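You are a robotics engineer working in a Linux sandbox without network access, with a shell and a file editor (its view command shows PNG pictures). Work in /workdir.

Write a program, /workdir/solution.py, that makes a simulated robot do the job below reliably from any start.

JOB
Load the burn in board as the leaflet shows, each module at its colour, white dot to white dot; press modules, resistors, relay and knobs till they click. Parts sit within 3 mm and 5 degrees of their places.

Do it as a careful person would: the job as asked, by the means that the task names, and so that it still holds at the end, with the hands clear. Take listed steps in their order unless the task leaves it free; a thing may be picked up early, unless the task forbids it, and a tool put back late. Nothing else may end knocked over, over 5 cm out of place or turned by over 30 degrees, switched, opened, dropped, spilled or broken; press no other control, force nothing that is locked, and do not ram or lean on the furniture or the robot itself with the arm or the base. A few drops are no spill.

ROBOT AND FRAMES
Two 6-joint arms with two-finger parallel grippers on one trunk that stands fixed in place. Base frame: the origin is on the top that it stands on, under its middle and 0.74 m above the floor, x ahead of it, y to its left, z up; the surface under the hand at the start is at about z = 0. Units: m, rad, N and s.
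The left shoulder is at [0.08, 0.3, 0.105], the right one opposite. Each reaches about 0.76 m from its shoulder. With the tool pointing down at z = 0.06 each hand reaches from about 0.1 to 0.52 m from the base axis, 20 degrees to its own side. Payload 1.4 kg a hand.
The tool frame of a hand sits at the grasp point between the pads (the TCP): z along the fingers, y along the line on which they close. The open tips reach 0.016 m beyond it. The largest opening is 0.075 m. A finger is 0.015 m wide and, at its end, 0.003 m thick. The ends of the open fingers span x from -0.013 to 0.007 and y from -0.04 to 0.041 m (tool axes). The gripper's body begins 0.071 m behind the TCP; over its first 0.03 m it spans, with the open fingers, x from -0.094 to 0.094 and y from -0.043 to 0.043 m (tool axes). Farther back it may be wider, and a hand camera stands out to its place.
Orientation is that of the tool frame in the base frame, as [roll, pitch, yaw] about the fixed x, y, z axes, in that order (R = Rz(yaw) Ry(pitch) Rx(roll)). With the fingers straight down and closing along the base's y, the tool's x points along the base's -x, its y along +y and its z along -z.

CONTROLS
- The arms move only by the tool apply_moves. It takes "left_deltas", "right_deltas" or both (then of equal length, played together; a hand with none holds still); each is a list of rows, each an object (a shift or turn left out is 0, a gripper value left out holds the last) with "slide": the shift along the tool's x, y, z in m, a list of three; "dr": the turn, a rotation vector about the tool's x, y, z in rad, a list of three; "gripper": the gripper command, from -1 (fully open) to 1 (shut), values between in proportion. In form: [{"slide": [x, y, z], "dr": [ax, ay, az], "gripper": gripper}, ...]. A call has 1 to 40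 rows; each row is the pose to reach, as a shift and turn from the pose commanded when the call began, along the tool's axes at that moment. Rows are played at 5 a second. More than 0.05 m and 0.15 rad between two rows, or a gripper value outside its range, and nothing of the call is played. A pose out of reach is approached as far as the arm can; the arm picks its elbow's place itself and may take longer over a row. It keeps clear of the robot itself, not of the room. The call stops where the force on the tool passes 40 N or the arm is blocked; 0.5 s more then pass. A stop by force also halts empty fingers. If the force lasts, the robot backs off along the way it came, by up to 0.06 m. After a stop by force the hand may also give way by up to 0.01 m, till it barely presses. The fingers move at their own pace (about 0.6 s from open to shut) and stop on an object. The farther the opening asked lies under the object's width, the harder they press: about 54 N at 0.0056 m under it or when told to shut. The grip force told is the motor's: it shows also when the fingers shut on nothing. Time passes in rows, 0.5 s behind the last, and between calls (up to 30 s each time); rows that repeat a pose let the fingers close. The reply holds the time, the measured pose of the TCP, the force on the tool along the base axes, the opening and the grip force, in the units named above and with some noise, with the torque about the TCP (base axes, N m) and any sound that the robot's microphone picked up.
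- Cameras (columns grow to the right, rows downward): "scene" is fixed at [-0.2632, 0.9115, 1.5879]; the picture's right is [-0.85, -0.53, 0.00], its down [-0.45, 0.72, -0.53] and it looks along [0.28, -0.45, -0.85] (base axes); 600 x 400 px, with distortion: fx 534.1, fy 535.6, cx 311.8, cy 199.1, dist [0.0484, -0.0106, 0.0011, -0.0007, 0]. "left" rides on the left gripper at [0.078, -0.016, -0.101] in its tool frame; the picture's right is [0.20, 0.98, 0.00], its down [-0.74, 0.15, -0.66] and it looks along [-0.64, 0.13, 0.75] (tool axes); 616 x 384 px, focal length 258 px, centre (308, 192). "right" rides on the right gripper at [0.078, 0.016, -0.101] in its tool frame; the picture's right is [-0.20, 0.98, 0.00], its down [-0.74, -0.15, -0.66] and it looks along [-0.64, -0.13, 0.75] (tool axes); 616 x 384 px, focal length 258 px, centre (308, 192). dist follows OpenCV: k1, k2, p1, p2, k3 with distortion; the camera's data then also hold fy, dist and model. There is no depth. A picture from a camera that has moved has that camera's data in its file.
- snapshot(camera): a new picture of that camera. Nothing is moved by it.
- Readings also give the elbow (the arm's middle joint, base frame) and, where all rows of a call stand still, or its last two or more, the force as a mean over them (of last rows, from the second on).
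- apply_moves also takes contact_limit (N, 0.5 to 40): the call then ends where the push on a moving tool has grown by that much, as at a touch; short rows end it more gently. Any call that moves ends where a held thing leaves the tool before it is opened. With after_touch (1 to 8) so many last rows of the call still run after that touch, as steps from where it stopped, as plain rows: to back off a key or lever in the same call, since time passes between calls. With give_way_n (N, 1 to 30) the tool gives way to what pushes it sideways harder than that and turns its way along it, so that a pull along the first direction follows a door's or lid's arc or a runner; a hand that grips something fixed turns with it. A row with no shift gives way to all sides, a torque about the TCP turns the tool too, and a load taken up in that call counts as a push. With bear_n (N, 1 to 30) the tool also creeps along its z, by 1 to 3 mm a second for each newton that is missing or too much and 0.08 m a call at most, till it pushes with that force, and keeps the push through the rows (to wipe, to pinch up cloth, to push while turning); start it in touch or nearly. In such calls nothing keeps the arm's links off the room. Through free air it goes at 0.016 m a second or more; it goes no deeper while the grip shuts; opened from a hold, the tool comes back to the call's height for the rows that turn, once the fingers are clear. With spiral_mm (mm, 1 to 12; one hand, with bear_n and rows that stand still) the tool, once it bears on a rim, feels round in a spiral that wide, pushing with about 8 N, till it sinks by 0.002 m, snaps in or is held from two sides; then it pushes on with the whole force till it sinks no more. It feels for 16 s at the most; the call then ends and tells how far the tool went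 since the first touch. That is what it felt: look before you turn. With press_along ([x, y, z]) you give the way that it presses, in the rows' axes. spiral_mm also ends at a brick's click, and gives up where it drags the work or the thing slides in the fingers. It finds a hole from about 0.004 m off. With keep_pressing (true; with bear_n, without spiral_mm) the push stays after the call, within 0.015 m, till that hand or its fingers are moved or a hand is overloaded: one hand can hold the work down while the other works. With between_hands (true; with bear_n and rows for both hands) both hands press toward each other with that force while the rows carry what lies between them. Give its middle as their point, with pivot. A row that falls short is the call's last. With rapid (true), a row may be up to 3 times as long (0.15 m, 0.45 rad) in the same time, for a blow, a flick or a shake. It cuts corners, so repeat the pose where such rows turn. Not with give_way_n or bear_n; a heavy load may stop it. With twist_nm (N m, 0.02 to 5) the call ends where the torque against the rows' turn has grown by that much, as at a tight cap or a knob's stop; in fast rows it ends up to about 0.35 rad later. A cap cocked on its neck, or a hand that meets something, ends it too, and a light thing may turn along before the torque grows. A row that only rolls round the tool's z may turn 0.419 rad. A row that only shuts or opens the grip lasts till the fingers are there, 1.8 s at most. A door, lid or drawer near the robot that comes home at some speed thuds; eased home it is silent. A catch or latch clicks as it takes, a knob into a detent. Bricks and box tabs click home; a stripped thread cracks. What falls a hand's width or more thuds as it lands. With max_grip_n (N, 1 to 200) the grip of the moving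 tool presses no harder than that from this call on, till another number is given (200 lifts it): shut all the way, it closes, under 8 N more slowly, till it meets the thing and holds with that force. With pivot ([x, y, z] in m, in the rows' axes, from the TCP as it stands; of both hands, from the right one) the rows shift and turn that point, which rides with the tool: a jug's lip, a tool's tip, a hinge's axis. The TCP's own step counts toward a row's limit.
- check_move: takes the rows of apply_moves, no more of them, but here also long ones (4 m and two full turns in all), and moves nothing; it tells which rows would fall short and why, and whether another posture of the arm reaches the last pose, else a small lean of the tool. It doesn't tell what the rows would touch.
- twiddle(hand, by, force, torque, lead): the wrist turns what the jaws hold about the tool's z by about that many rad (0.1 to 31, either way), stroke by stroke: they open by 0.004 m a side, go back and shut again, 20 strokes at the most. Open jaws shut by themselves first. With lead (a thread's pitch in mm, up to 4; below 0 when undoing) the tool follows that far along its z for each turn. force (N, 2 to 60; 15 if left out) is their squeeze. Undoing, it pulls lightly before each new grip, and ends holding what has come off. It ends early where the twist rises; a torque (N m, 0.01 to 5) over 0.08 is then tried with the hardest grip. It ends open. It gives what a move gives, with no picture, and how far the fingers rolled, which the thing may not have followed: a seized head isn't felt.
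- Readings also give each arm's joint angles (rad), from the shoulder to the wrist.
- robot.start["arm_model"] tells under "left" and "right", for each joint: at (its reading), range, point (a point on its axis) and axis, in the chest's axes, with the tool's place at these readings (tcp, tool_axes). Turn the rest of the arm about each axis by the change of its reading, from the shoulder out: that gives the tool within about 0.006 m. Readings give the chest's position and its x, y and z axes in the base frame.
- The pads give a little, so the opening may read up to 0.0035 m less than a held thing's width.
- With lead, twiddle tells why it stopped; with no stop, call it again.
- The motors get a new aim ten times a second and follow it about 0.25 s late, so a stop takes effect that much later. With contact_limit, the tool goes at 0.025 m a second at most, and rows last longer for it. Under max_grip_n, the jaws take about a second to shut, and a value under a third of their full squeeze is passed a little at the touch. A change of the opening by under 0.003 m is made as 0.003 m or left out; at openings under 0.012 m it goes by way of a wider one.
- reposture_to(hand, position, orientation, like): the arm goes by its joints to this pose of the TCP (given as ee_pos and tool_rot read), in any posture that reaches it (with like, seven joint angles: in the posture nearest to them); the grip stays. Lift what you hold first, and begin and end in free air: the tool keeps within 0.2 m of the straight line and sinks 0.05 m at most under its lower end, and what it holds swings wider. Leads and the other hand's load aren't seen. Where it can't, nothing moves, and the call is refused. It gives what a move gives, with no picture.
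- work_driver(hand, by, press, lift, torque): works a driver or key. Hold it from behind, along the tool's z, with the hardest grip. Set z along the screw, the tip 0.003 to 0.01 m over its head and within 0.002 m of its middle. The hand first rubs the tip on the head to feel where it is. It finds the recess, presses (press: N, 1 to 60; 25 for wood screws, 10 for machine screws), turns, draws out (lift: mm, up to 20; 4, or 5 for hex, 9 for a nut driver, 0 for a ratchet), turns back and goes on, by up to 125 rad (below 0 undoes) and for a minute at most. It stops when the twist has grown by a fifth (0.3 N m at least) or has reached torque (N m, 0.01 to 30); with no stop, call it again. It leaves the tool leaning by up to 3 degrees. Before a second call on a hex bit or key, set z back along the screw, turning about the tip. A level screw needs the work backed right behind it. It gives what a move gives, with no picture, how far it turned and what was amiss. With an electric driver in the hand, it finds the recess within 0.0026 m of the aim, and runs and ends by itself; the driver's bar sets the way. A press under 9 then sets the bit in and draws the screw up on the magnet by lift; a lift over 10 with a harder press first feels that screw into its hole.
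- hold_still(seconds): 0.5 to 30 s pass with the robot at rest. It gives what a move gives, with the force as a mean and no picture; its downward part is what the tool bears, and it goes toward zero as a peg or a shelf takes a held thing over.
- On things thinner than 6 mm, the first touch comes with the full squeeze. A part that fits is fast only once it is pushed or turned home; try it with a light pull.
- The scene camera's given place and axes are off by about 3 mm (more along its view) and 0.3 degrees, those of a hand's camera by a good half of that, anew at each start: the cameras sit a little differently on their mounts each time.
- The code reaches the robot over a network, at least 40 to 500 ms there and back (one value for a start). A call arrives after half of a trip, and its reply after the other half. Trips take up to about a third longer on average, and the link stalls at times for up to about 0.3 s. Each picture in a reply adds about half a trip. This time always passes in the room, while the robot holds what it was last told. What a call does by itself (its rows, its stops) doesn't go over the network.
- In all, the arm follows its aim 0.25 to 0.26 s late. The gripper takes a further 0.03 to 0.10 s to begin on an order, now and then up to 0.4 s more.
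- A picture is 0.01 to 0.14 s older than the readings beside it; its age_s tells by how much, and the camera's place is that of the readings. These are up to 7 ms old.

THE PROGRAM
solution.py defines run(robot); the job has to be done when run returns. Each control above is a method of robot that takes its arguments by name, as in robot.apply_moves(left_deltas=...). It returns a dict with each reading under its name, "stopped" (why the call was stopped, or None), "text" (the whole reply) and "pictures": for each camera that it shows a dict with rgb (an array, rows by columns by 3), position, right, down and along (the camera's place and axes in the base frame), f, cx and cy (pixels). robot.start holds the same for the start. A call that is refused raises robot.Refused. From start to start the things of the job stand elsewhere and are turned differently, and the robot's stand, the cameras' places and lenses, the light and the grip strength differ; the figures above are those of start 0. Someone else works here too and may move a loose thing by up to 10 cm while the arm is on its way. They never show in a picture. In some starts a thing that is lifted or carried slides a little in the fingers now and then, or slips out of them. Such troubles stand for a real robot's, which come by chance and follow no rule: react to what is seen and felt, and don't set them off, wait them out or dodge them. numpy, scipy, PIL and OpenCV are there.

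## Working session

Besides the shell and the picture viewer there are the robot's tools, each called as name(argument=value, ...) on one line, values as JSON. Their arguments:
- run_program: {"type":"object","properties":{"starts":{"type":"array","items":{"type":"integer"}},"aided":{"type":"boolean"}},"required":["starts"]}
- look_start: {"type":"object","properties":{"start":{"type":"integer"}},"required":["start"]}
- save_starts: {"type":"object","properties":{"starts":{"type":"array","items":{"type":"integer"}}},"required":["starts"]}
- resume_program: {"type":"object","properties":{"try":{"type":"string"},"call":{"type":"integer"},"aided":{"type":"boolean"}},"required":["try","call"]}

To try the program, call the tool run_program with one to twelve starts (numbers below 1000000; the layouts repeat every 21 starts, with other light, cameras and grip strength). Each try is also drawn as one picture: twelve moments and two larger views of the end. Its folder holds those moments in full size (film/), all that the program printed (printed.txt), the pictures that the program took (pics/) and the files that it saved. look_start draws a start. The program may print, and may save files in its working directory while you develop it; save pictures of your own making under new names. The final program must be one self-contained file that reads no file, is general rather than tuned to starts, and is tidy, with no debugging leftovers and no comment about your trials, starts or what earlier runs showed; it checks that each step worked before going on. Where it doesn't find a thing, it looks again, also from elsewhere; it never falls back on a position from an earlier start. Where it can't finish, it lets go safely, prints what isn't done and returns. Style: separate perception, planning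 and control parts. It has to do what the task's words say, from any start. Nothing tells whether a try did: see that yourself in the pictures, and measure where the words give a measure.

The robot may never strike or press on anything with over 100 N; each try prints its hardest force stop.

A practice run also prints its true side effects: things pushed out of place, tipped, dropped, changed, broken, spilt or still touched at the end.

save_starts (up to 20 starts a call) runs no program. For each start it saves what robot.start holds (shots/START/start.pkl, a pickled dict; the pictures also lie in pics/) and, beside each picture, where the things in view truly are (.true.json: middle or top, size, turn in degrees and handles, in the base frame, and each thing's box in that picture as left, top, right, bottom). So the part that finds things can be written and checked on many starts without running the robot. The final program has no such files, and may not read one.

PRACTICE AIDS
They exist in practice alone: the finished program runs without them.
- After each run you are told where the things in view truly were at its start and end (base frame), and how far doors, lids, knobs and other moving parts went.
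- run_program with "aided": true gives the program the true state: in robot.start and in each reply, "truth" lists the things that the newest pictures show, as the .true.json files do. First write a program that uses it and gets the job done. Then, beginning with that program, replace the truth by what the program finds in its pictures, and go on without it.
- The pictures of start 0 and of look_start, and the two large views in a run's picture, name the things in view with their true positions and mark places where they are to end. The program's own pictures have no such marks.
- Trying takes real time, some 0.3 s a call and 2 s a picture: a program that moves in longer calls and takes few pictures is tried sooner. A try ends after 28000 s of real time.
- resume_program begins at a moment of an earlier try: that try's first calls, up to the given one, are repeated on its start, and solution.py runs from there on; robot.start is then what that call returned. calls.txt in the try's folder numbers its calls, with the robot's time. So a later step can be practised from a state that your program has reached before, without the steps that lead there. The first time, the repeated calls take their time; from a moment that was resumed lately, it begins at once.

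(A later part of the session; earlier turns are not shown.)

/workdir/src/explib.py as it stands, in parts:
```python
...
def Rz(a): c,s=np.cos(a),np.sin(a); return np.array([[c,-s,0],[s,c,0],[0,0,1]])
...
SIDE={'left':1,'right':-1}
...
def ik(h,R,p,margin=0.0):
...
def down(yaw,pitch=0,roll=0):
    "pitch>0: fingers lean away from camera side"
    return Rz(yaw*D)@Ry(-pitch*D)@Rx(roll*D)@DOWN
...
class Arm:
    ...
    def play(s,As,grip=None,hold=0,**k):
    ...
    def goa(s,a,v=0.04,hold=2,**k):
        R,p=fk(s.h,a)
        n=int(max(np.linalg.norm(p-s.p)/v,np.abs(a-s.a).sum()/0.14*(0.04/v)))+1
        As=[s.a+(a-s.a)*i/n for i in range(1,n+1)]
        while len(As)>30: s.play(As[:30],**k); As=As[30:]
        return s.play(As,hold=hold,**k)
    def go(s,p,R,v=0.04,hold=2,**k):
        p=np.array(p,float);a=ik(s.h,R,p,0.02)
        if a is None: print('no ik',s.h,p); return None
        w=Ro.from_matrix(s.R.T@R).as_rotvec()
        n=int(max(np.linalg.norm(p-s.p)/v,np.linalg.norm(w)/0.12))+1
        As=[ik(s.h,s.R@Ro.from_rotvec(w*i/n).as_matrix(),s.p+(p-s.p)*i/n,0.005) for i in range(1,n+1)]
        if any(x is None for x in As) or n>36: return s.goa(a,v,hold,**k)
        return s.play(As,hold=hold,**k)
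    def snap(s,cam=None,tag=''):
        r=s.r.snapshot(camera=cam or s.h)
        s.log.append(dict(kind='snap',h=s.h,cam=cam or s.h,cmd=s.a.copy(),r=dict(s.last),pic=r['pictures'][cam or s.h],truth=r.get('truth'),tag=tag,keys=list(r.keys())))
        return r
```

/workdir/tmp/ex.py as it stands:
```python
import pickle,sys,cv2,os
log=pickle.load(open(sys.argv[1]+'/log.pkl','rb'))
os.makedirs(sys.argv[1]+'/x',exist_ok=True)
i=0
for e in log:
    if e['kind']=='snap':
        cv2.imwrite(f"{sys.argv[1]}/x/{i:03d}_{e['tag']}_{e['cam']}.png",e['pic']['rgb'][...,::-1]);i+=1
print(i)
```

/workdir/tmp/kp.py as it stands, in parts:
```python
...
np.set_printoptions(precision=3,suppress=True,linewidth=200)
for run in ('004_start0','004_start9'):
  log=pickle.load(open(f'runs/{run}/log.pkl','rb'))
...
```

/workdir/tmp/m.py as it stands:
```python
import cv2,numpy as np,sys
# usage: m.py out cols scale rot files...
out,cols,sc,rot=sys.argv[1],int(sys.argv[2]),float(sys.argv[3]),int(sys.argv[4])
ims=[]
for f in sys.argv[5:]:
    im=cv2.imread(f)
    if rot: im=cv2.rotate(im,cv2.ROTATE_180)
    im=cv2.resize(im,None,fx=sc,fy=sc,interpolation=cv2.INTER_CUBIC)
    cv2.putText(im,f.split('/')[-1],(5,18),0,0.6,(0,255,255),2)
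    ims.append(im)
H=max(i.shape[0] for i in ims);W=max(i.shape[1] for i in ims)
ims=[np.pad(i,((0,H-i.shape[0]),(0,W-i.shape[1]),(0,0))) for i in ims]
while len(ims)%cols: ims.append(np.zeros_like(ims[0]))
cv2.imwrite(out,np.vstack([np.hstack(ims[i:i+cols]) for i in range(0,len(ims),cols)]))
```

View /workdir/tmp/a.png

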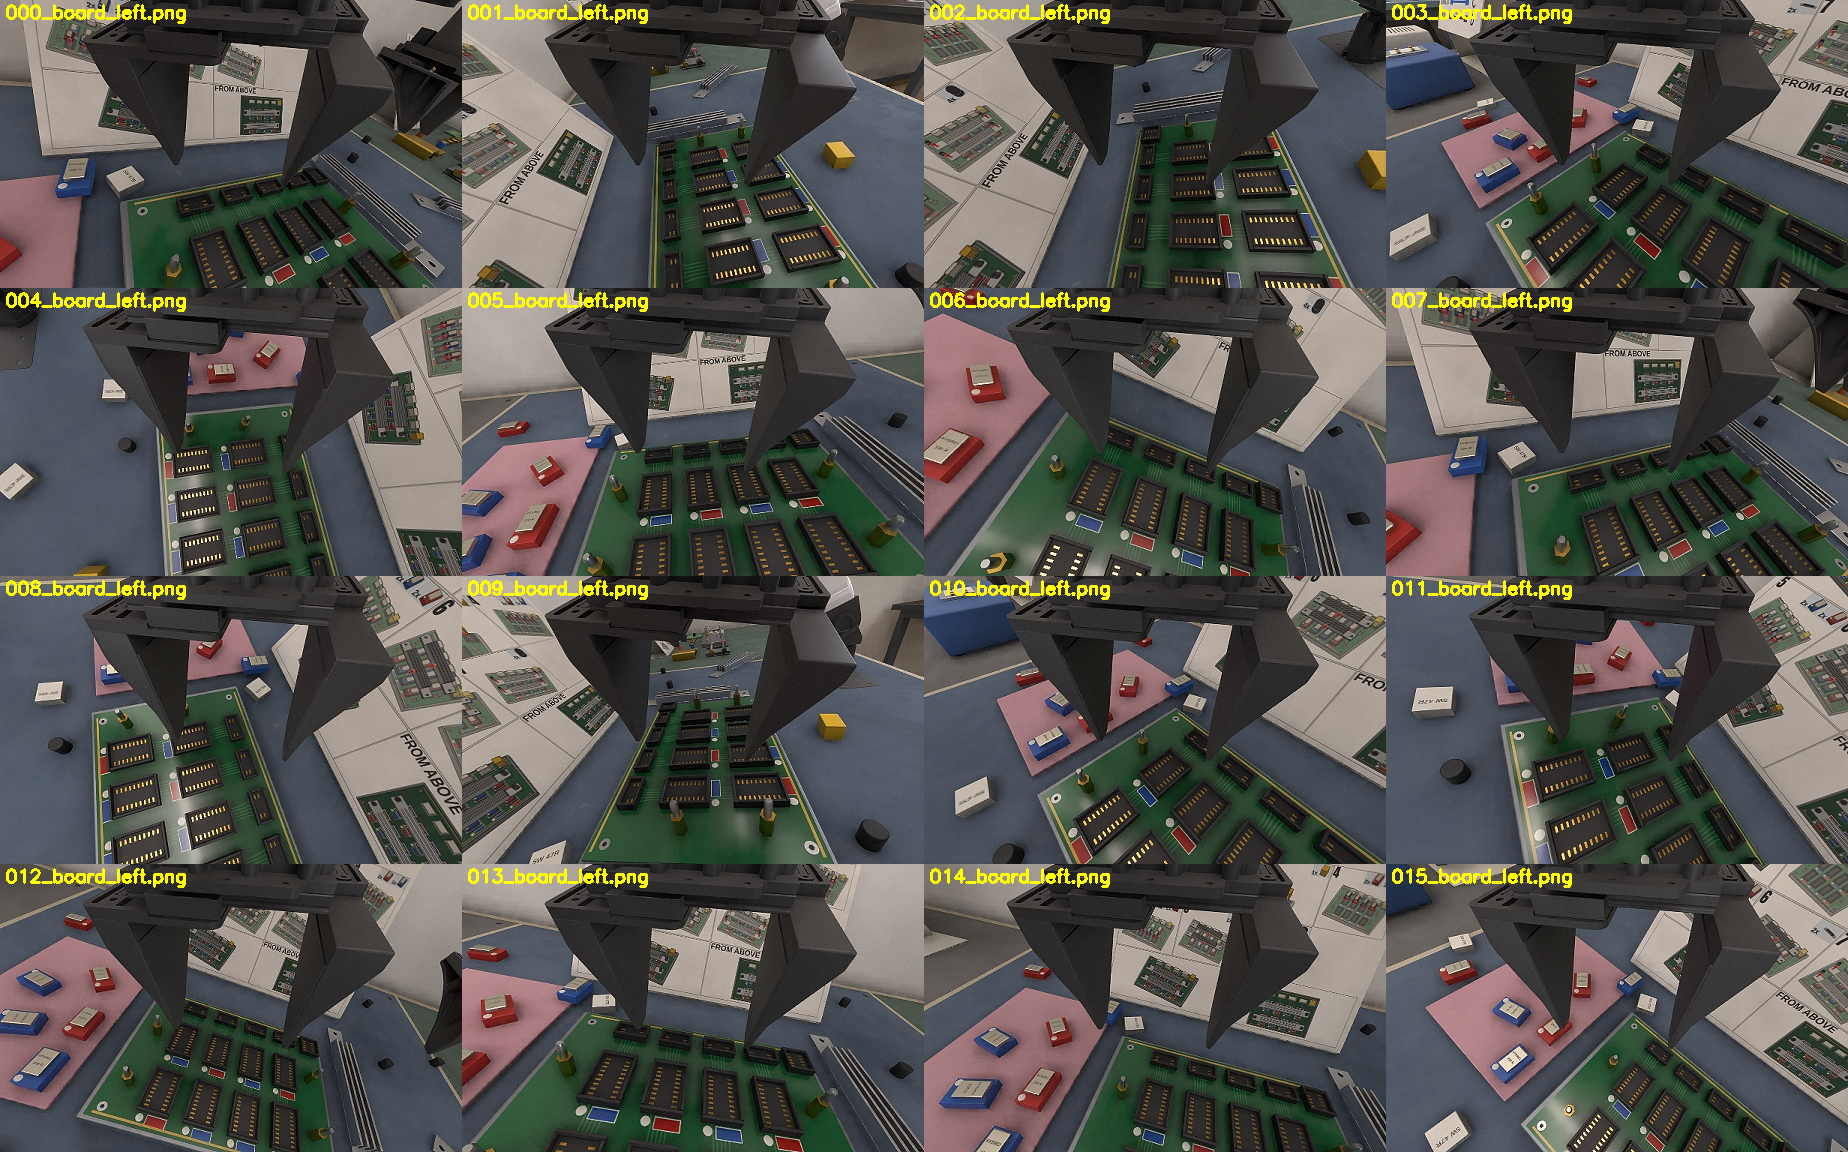

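```bash
cd /workdir; cat > src/dev.py <<'E'
import sys,pickle,cv2,numpy as np
sys.path.insert(0,'/workdir/src')
from explib import *
np.set_printoptions(precision=4,suppress=True,linewidth=200)
def snaps(run): return [e for e in pickle.load(open(f'/workdir/runs/{run}/log.pkl','rb')) if e['kind']=='snap']
def campose(pic):
    R=np.array([pic['right'],pic['down'],pic['along']]).T
    u,_,v=np.linalg.svd(R); return u@v,np.array(pic['position'])
F=258.4
def proj(R,t,P):
    c=(np.asarray(P)-t)@R; return c[...,:2]/c[...,2:]*F+[308,192]
def backp(R,t,uv,z):
    uv=np.atleast_2d(uv);d=np.c_[(uv-[308,192])/F,np.ones(len(uv))]@R.T
    return t+d*((z-t[2])/d[:,2])[:,None]
def rectify(rgb,R,t,z,x0,x1,y0,y1,res):
    X,Y=np.meshgrid(np.arange(x0,x1,res),np.arange(y1,y0,-res))
    P=np.stack([X,Y,np.full_like(X,z)],-1);uv=proj(R,t,P).astype(np.float32)
    uv[((P-t)@R)[...,2]<0.01]=-10
    return cv2.remap(rgb,uv[...,0],uv[...,1],cv2.INTER_CUBIC)
E
cat > tmp/a.py <<'E'
import sys; sys.path.insert(0,'src')
from dev import *
S=snaps('004_start0')
im=S[4]['pic']['rgb'][...,::-1]
c=im[0:310,160:420]
c=cv2.resize(c,None,fx=4,fy=4,interpolation=cv2.INTER_CUBIC)
for x in range(160,420,20): cv2.putText(c,str(x),((x-160)*4,12),0,.45,(0,255,255),1);cv2.line(c,((x-160)*4+2,14),((x-160)*4+2,24),(0,255,255))
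for y in range(0,310,20): cv2.putText(c,str(y),(0,y*4+6),0,.45,(0,255,255),1)
cv2.imwrite('tmp/a.png',c)
print(campose(S[4]['pic']))
E
python3 tmp/a.py
```

```text
(array([[-0.9901,  0.1009,  0.0975],
       [ 0.1262,  0.9444,  0.3037],
       [-0.0615,  0.3131, -0.9477]]), array([0.3171, 0.0074, 0.2547]))
```

View /workdir/tmp/a.png

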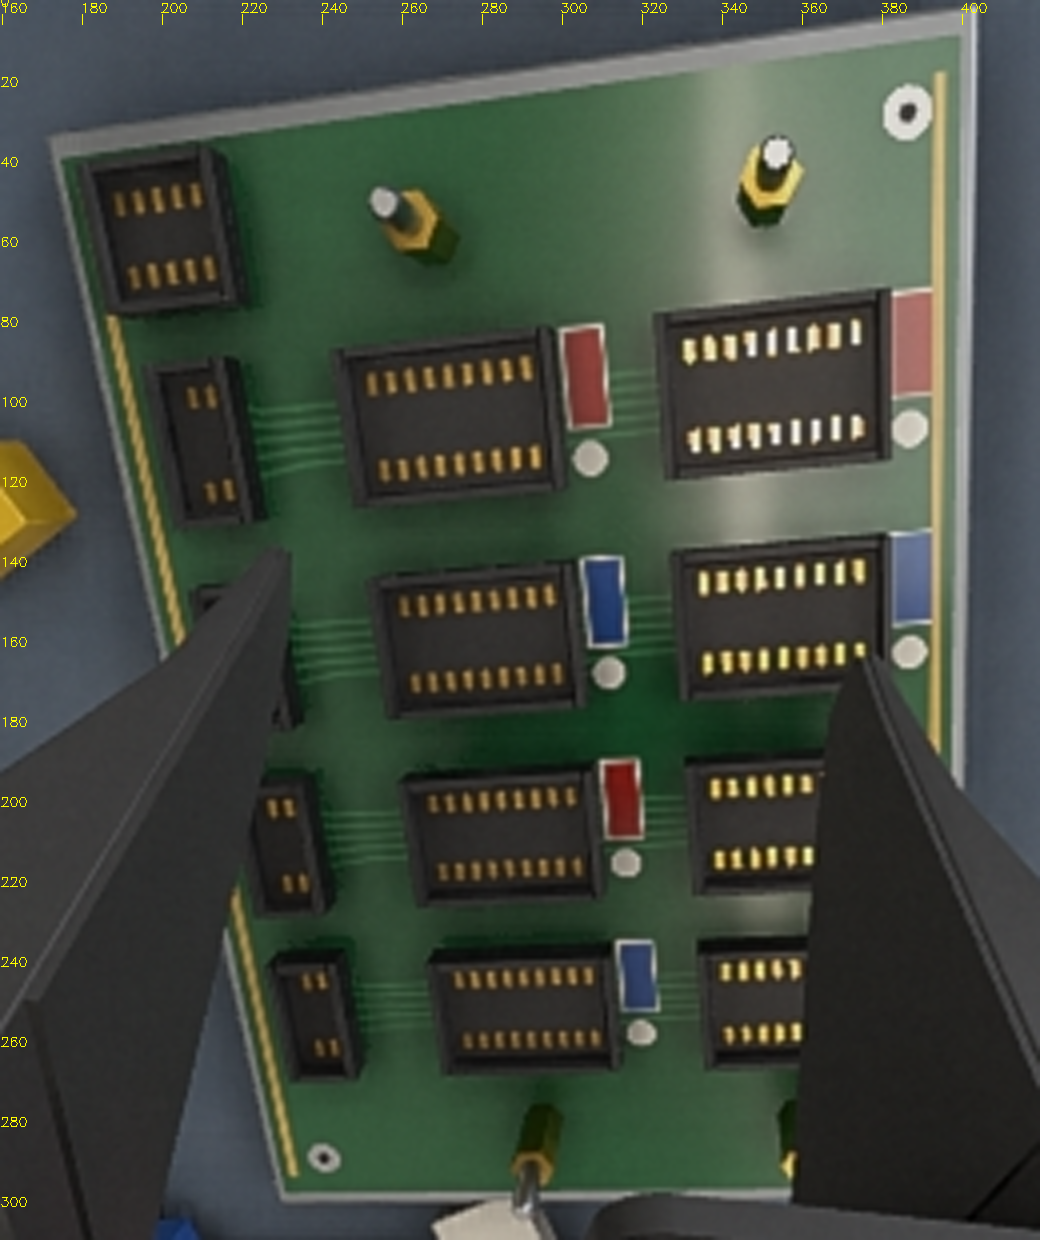

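```bash
cd /workdir; cat > tmp/a.py <<'E'
import sys; sys.path.insert(0,'src')
from dev import *
from scipy.optimize import least_squares
S=snaps('004_start0')
pic=S[4]['pic'];R0,t0=campose(pic)
z=lambda x,y:((x+.5)/4+160,(y+.5)/4)
uv=np.array([z(641,1032),z(626,862),z(609,672),z(591,458),z(909,651),z(909,428),z(908,112),z(324,1158)])
print(backp(R0,t0,uv,0.012))
def model(m):
    px,py,hx,hy,ox,oy=m
    return np.array([[ox+i*px,oy,0] for i in range(4)]+[[ox+2*px,oy-py,0],[ox+3*px,oy-py,0],[hx,-hy,0],[-hx,hy,0]])
Rb=Rz(-np.pi/2)
def f(x):
    R=Ro.from_rotvec(x[:3]).as_matrix()@Rb.T@R0
    return np.r_[(proj(R,x[3:6],model(x[6:]))-uv).ravel(),(x[6]-.044)*1e5]
r=least_squares(f,np.r_[0,0,0,0,-.05,.24,.044,.06,.11,.07,-.08,0.0])
print(r.x,r.fun)
R=Ro.from_rotvec(r.x[:3]).as_matrix()@Rb.T@R0;t=r.x[3:6]
im=rectify(pic['rgb'][...,::-1],R,t,0,-.14,.14,-.1,.1,.0002)
for v in range(-130,140,10):
    u=int((v+140)*5);cv2.line(im,(u,0),(u,12),(0,255,255));cv2.putText(im,str(v),(u-12,26),0,.38,(0,255,255))
for v in range(-90,100,10):
    u=int((100-v)*5);cv2.line(im,(0,u),(12,u),(0,255,255));cv2.putText(im,str(v),(14,u+4),0,.38,(0,255,255))
cv2.imwrite('tmp/a.png',im)
pickle.dump((R,t),open('tmp/p4.pkl','wb'))
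E
python3 tmp/a.py
```

```text
[[ 0.3383  0.1611  0.012 ]
 [ 0.3365  0.1113  0.012 ]
 [ 0.3348  0.0617  0.012 ]
 [ 0.3329  0.0123  0.012 ]
 [ 0.2643  0.0646  0.012 ]
 [ 0.2627  0.0147  0.012 ]
 [ 0.2609 -0.046   0.012 ]
 [ 0.434   0.1947  0.012 ]]
[ 0.0294 -0.0118  0.0349  0.0586 -0.0317  0.2161  0.044   0.0624  0.1101  0.0734 -0.0758 -0.0113] [-0.0272  0.0076  0.0055  0.0006  0.0996 -0.0221 -0.0774 -0.0038 -0.009  -0.0011  0.0101  0.018  -0.      0.     -0.      0.      0.    ]
```

View /workdir/tmp/a.png

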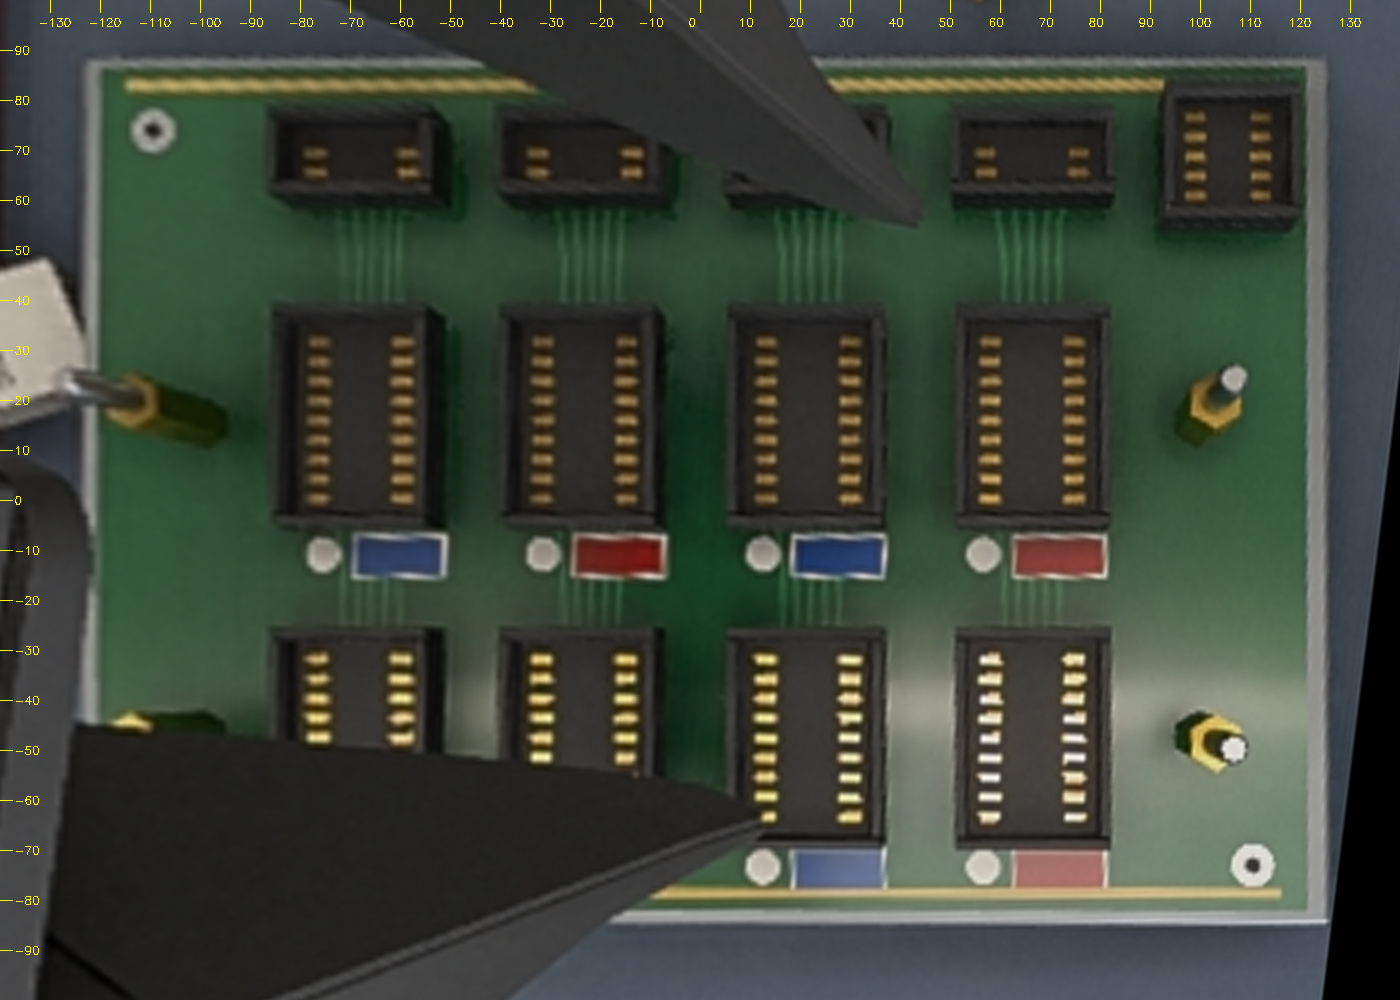

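```bash
cd /workdir; cat > src/exp2.py <<'E'
def look(A,tgt,yaw,pitch,dist,tag,roll=0):
    s=SIDE[A.h];R=down(yaw,pitch,roll)
    p=np.array(tgt)-R@np.array([-.45,.09*s,.89])*dist-R@np.array([.078,-.016*s,-.101])
    a=ik(A.h,R,p,.03)
    if a is None or p[2]<.045: print('skip',tag,yaw,pitch,p);return
    up=p.copy();up[2]=max(p[2],.1)
    if A.p[2]<.09: A.go([A.p[0],A.p[1],.1],A.R,hold=0)
    b=ik(A.h,R,up,.03)
    if b is not None: A.goa(b,hold=0)
    A.goa(a,hold=3);A.snap(tag=tag)
def run(robot):
    log=[]
    arms={h:Arm(robot,h,log) for h in SIDE}
    L,R=arms['left'],arms['right']
    for h,A in arms.items():
        home=A.a.copy()
        A.go([.5,.27*SIDE[h],.36],down(-10*SIDE[h],62))
        for g in (-1,-.5,0,.5,1):
            A.play([A.a],grip=g,hold=5);A.snap(tag='fing')
        A.play([A.a],grip=-1,hold=3)
        A.goa(home)
    # right camera looks at left gripper
    R.go([.33,-.10,.2],down(90,35))
    for yaw in (-130,-85,-40,5,50,85):
        a=ik('left',down(yaw,0),np.array([.33,.14,.11]),.03)
        if a is None: continue
        L.goa(a);R.snap(tag='side');L.snap(tag='board')
    L.go([.4,.295,.12],down(0));R.go([.3,-.2,.12],down(60))
    for yaw,pitch in ((90,0),(40,0),(-10,0),(-60,0),(120,0)): look(R,[.178,-.068,.011],yaw,pitch,.17,'relay')
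    for yaw,pitch in ((90,0),(0,0),(-90,0)): look(R,[.30,-.219,.011],yaw,pitch,.17,'sink')
    for yaw,pitch in ((0,0),(-90,0)): look(R,[.45,-.31,.009],yaw,pitch,.17,'knob')
    for yaw,pitch in ((0,0),(-90,0),(80,0)): look(L,[.345,.387,.006],yaw,pitch,.17,'res')
    for yaw,pitch in ((0,0),(-90,0),(80,0)): look(L,[.312,.337,.009],yaw,pitch,.17,'mod')
    pickle.dump(log,open('log.pkl','wb'))
E
cat src/explib.py src/exp2.py > solution.py
```

```text
(no output)
```

run_program(starts=[9], aided=true)

```text
start 9: the program ran to its end; ended at 164 s after 111 calls; force stops 0; side effects: none; picture: runs/005_start9/film.png
truly, at the start (base frame, m): heat sink middle [0.38, -0.219, 0.011], turned 0.0 degrees; heat sink middle [0.263, -0.439, 0.011], turned -130.0 degrees; red hybrid module middle [0.312, 0.337, 0.009], turned -102.0 degrees; blue hybrid module middle [0.285, 0.167, 0.015], turned -90.0 degrees; blue hybrid module middle [0.386, 0.256, 0.015], turned 168.0 degrees; red hybrid module middle [0.426, 0.195, 0.015], turned -46.0 degrees; blue hybrid module middle [0.488, 0.144, 0.015], turned -94.0 degrees; red hybrid module middle [0.551, 0.322, 0.009], turned 7.0 degrees; blue hybrid module middle [0.325, 0.226, 0.015], turned -165.0 degrees; red hybrid module middle [0.348, 0.167, 0.015], turned -90.0 degrees; load resistor middle [0.479, 0.101, 0.006], turned 24.0 degrees; load resistor middle [0.1, 0.05, 0.006], turned 44.0 degrees; load resistor middle [0.203, 0.154, 0.006], turned -5.0 degrees; load resistor middle [0.345, 0.387, 0.006], turned 74.0 degrees; push knob middle [0.216, 0.075, 0.009], turned 33.0 degrees; push knob middle [0.623, -0.332, 0.009], turned -48.0 degrees
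truly, at the end (base frame, m): heat sink middle [0.38, -0.219, 0.011], turned 0.0 degrees; heat sink middle [0.263, -0.439, 0.011], turned -130.0 degrees; red hybrid module middle [0.312, 0.337, 0.009], turned -102.0 degrees; blue hybrid module middle [0.285, 0.167, 0.015], turned -90.0 degrees; blue hybrid module middle [0.386, 0.256, 0.015], turned 168.0 degrees; red hybrid module middle [0.426, 0.195, 0.015], turned -46.0 degrees; blue hybrid module middle [0.488, 0.144, 0.015], turned -94.0 degrees; red hybrid module middle [0.551, 0.322, 0.009], turned 7.0 degrees; blue hybrid module middle [0.325, 0.226, 0.015], turned -165.0 degrees; red hybrid module middle [0.348, 0.167, 0.015], turned -90.0 degrees; load resistor middle [0.479, 0.101, 0.006], turned 24.0 degrees; load resistor middle [0.1, 0.05, 0.006], turned 44.0 degrees; load resistor middle [0.203, 0.154, 0.006], turned -5.0 degrees; load resistor middle [0.421, 0.343, 0.006], turned 75.0 degrees; push knob middle [0.216, 0.075, 0.009], turned 33.0 degrees; push knob middle [0.623, -0.332, 0.009], turned -48.0 degrees
```

```bash
cd /workdir; r=$(ls -d runs/*|tail -1); python3 tmp/ex.py $r; ls $r/x | tr '\n' ' '; python3 tmp/m.py tmp/a.png 3 1 1 $r/x/*side*; python3 tmp/m.py tmp/b.png 4 0.75 1 $r/x/*{relay,sink,knob,res,mod}*; python3 -c "
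import pickle
for e in pickle.load(open('$r/log.pkl','rb')):
  for t in e.get('truth') or []:
    if t['name']=='relay': x=t
print(x)"
```

```text
38
000_fing_left.png 001_fing_left.png 002_fing_left.png 003_fing_left.png 004_fing_left.png 005_fing_right.png 006_fing_right.png 007_fing_right.png 008_fing_right.png 009_fing_right.png 010_side_right.png 011_board_left.png 012_side_right.png 013_board_left.png 014_side_right.png 015_board_left.png 016_side_right.png 017_board_left.png 018_side_right.png 019_board_left.png 020_side_right.png 021_board_left.png 022_relay_right.png 023_relay_right.png 024_relay_right.png 025_relay_right.png 026_relay_right.png 027_sink_right.png 028_sink_right.png 029_sink_right.png 030_knob_right.png 031_knob_right.png 032_res_left.png 033_res_left.png 034_res_left.png 035_mod_left.png 036_mod_left.png 037_mod_left.png Traceback (most recent call last):
  File "<string>", line 6, in <module>
    print(x)
          ^
NameError: name 'x' is not defined
```

View /workdir/tmp/a.png

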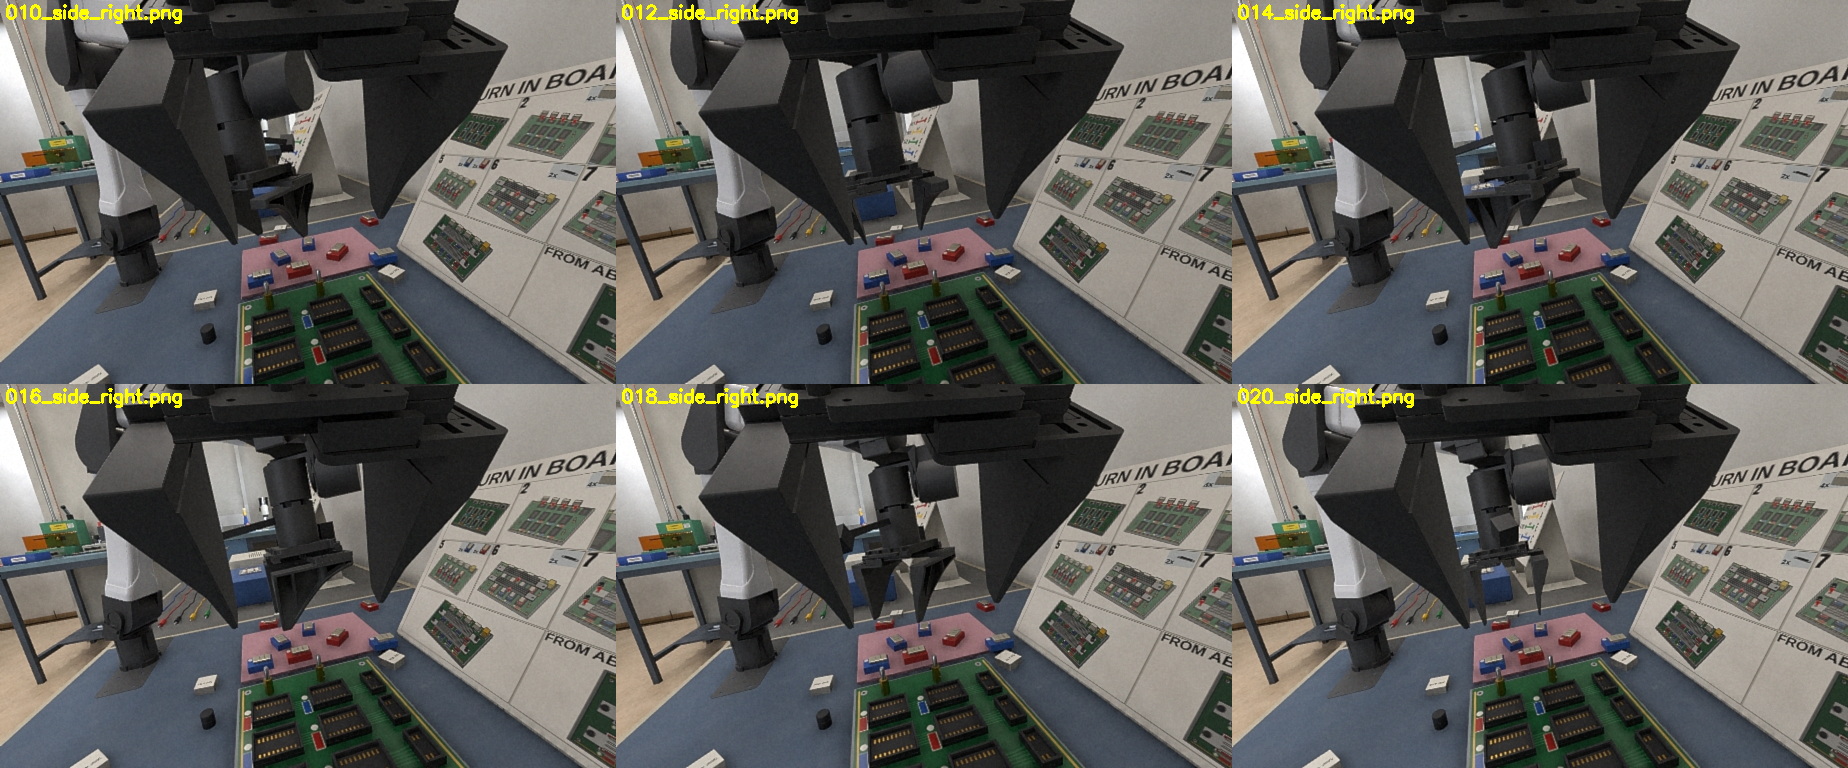

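View /workdir/tmp/b.png

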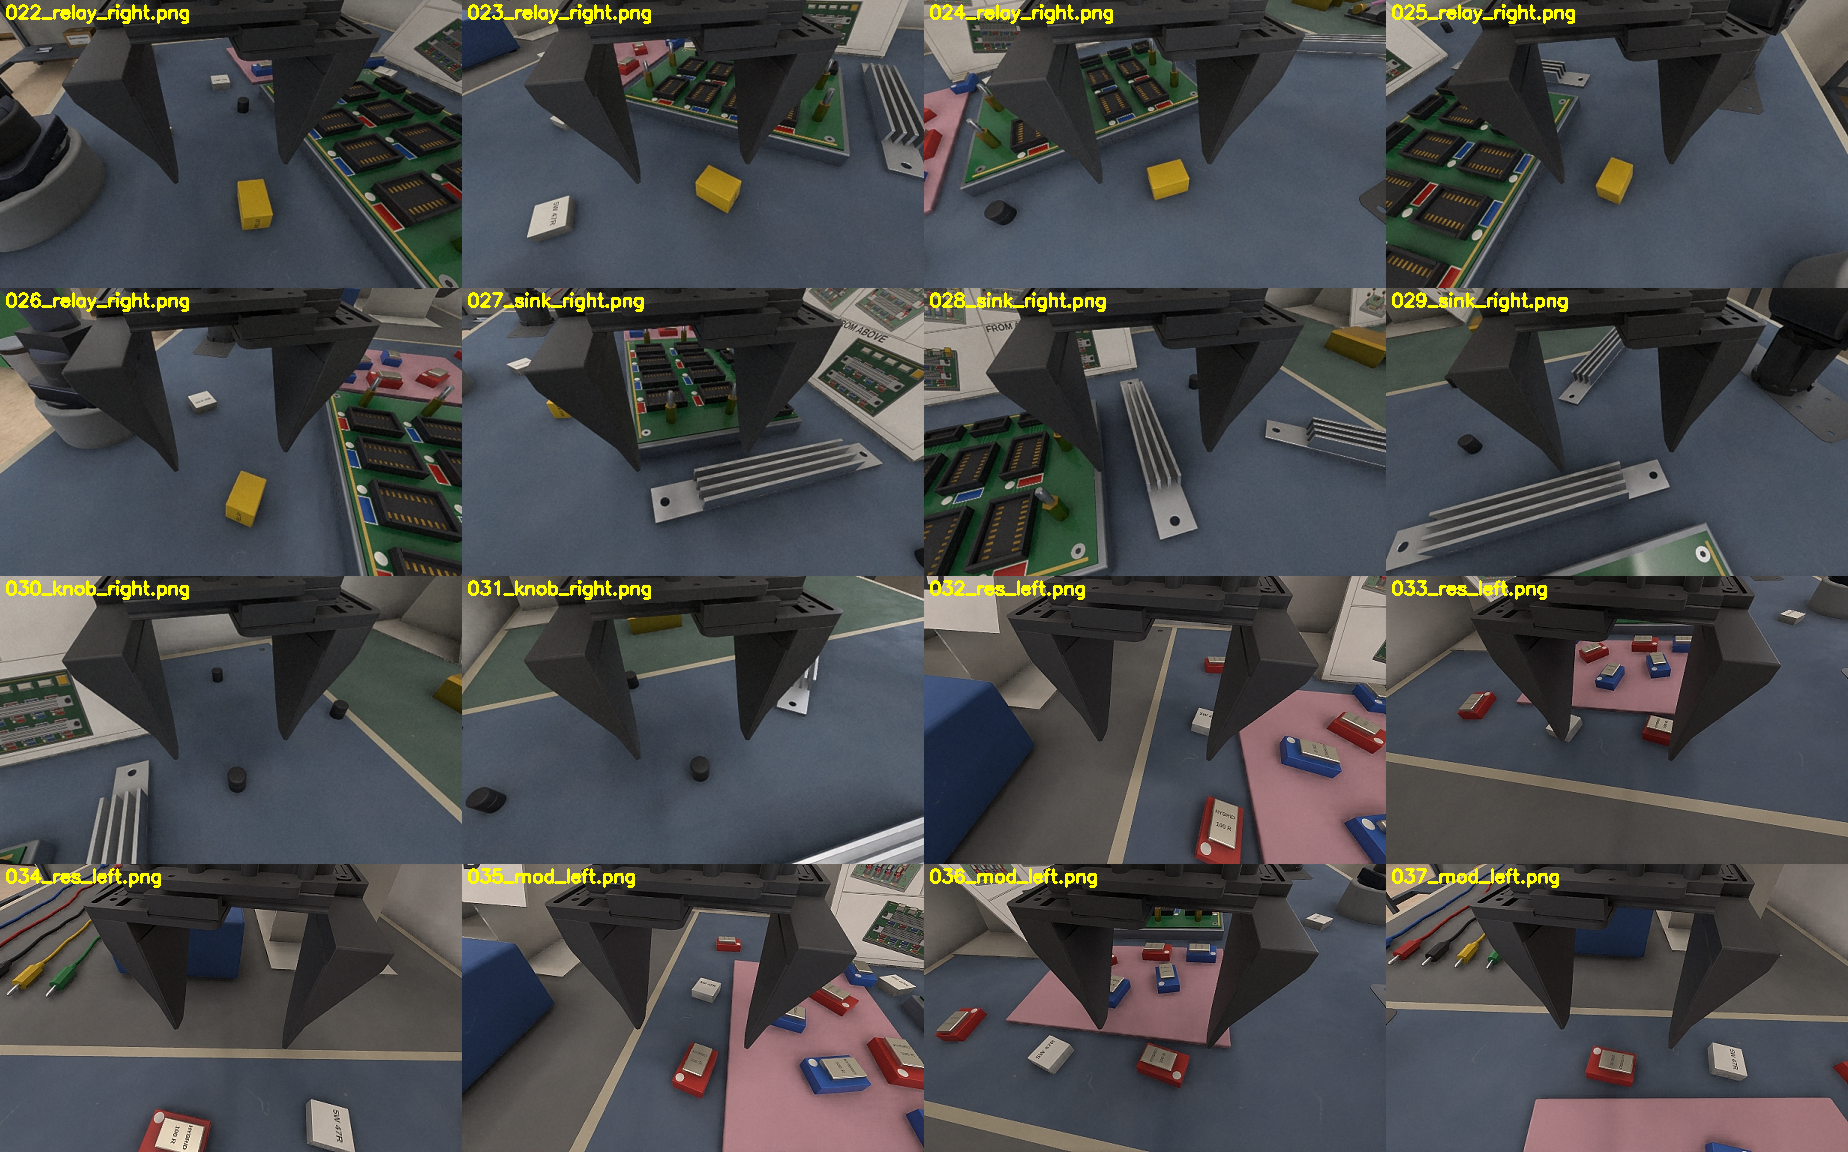

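```bash
cd /workdir; cat > tmp/z.py <<'E'
import cv2,numpy as np,sys,glob
# z.py out cols scale  file:cx:cy:halfw:halfh ... (coords in 180-rotated picture)
out,cols,sc=sys.argv[1],int(sys.argv[2]),float(sys.argv[3])
ims=[]
for a in sys.argv[4:]:
    f,*v=a.split(':');cx,cy,w,h=map(int,v[:4]);g=float(v[4]) if len(v)>4 else 1
    im=cv2.rotate(cv2.imread(glob.glob(f)[0]),cv2.ROTATE_180)
    im=np.pad(im,((200,200),(200,200),(0,0)))[200+cy-h:200+cy+h,200+cx-w:200+cx+w]
    im=(255*(im/255.)**(1/g)).astype(np.uint8)
    ims.append(cv2.resize(im,None,fx=sc,fy=sc,interpolation=cv2.INTER_CUBIC))
H=max(i.shape[0] for i in ims);W=max(i.shape[1] for i in ims)
ims=[np.pad(i,((0,H-i.shape[0]),(0,W-i.shape[1]),(0,0))) for i in ims]
while len(ims)%cols: ims.append(np.zeros_like(ims[0]))
cv2.imwrite(out,np.vstack([np.hstack(ims[i:i+cols]) for i in range(0,len(ims),cols)]))
E
r=runs/005_start9/x; python3 tmp/z.py tmp/a.png 4 5 "$r/022*:340:272:42:42" "$r/026*:328:280:42:42" "$r/025*:304:240:42:42" "$r/023*:120:290:42:42" "$r/034*:440:345:42:42" "$r/034*:238:345:42:42" "$r/032*:398:338:42:42" "$r/036*:320:268:42:42" "$r/031*:32:298:42:42:2" "$r/030*:315:270:42:42:2" "$r/028*:335:290:42:42" "$r/027*:290:280:42:42"; python3 tmp/z.py tmp/b.png 3 4 "$r/010*:270:160:70:100:2" "$r/012*:285:160:70:100:2" "$r/014*:290:160:70:100:2" "$r/016*:290:160:70:100:2" "$r/018*:285:160:70:100:2" "$r/020*:280:160:70:100:2"; python3 tmp/m.py tmp/b.png 1 0.8 0 tmp/b.png
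```

```text
(no output)
```

View /workdir/tmp/a.png

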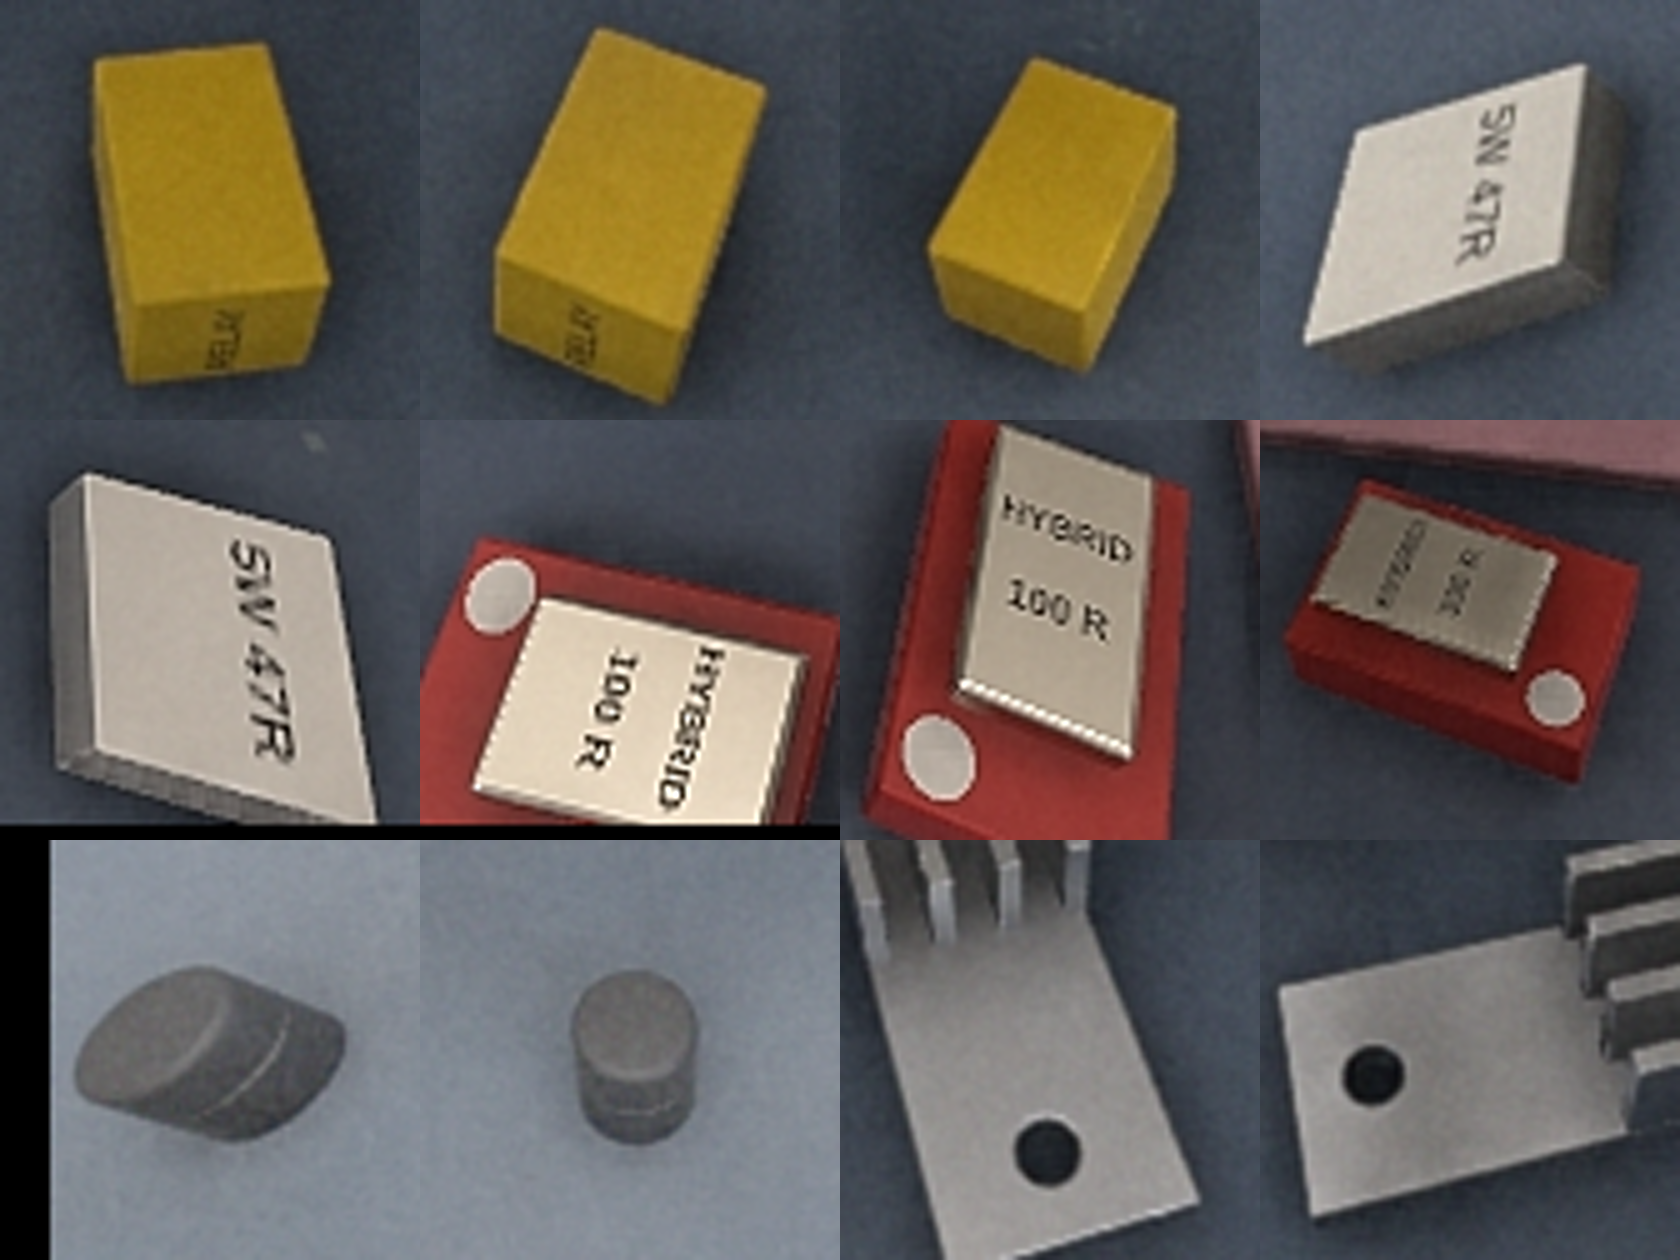

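View /workdir/tmp/b.png

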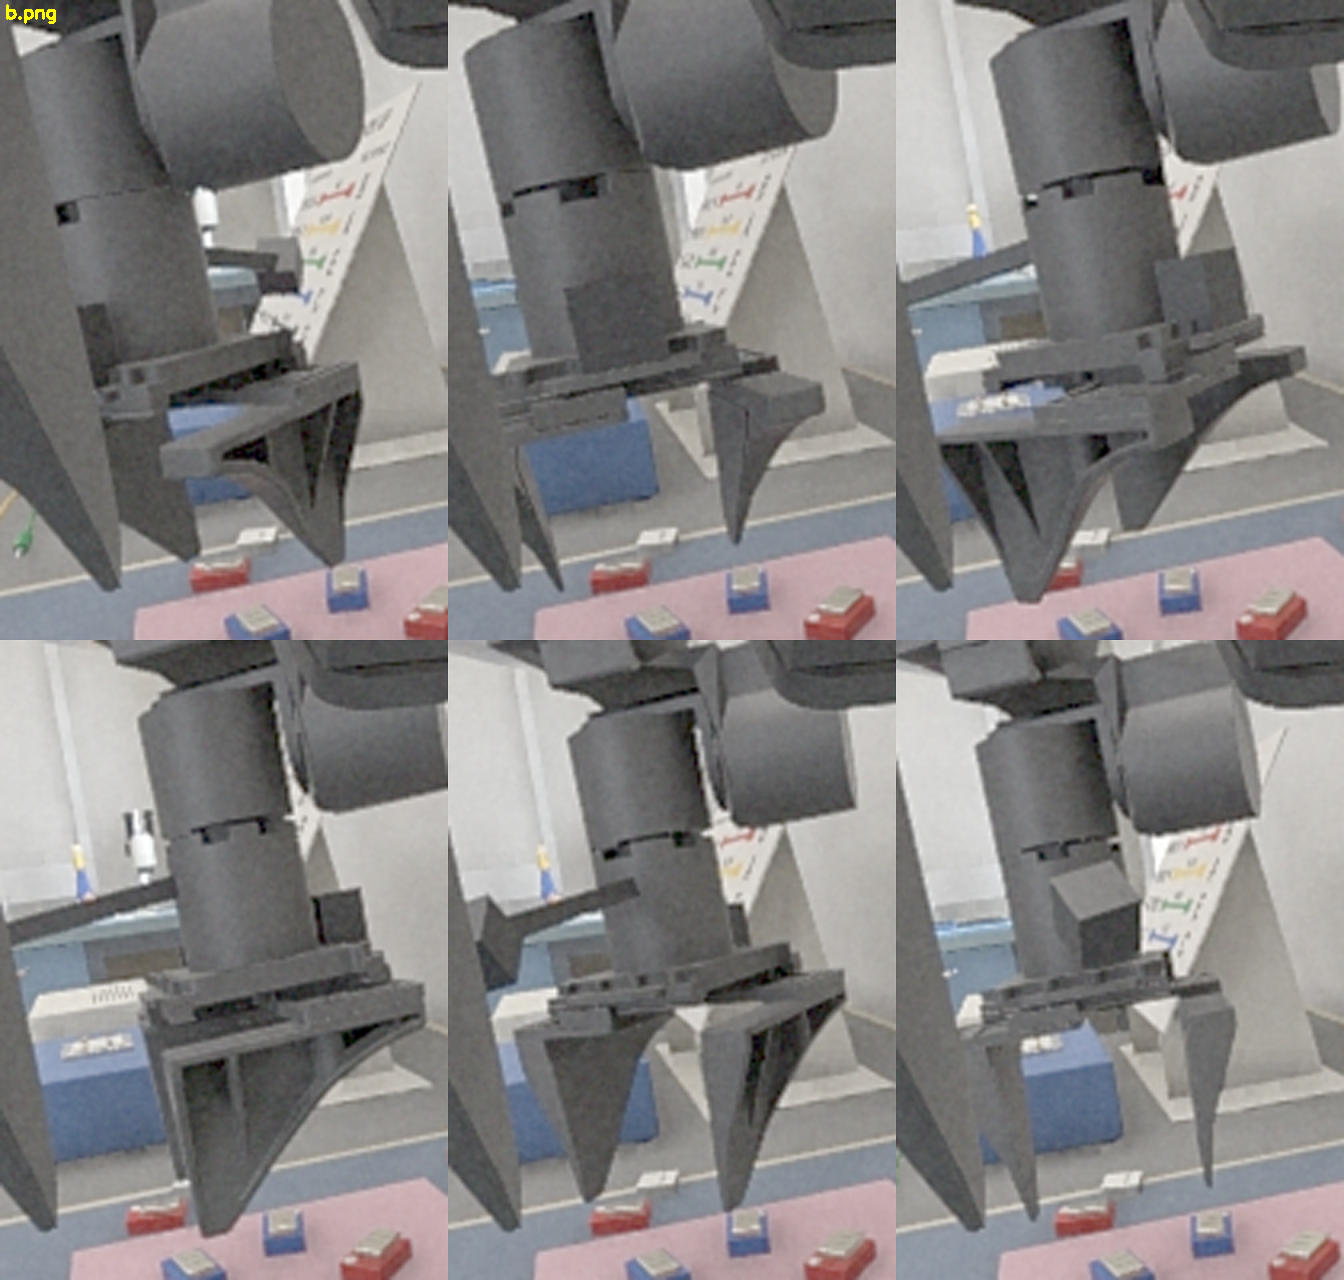

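```bash
cd /workdir; cat > tmp/a.py <<'E'
import sys; sys.path.insert(0,'src')
from dev import *
S=snaps('005_start9')
o=[]
for i in (0,2,4):
    e=S[i];print(e['r']['left_opening'])
    im=(255*(e['pic']['rgb'][120:,60:520,::-1]/255.)**.5).astype(np.uint8)
    im=cv2.resize(im,None,fx=2.5,fy=2.5,interpolation=cv2.INTER_CUBIC)
    for x in range(60,520,20): cv2.putText(im,str(x),(int((x-60)*2.5)-10,10),0,.35,(0,0,255),1);cv2.line(im,(int((x-60)*2.5),12),(int((x-60)*2.5),20),(0,0,255))
    for y in range(120,384,20): cv2.putText(im,str(y),(0,int((y-120)*2.5)+4),0,.35,(0,0,255),1)
    o.append(im)
cv2.imwrite('tmp/a.png',np.vstack(o))
E
python3 tmp/a.py
```

```text
0.075
0.0379
0.0
```

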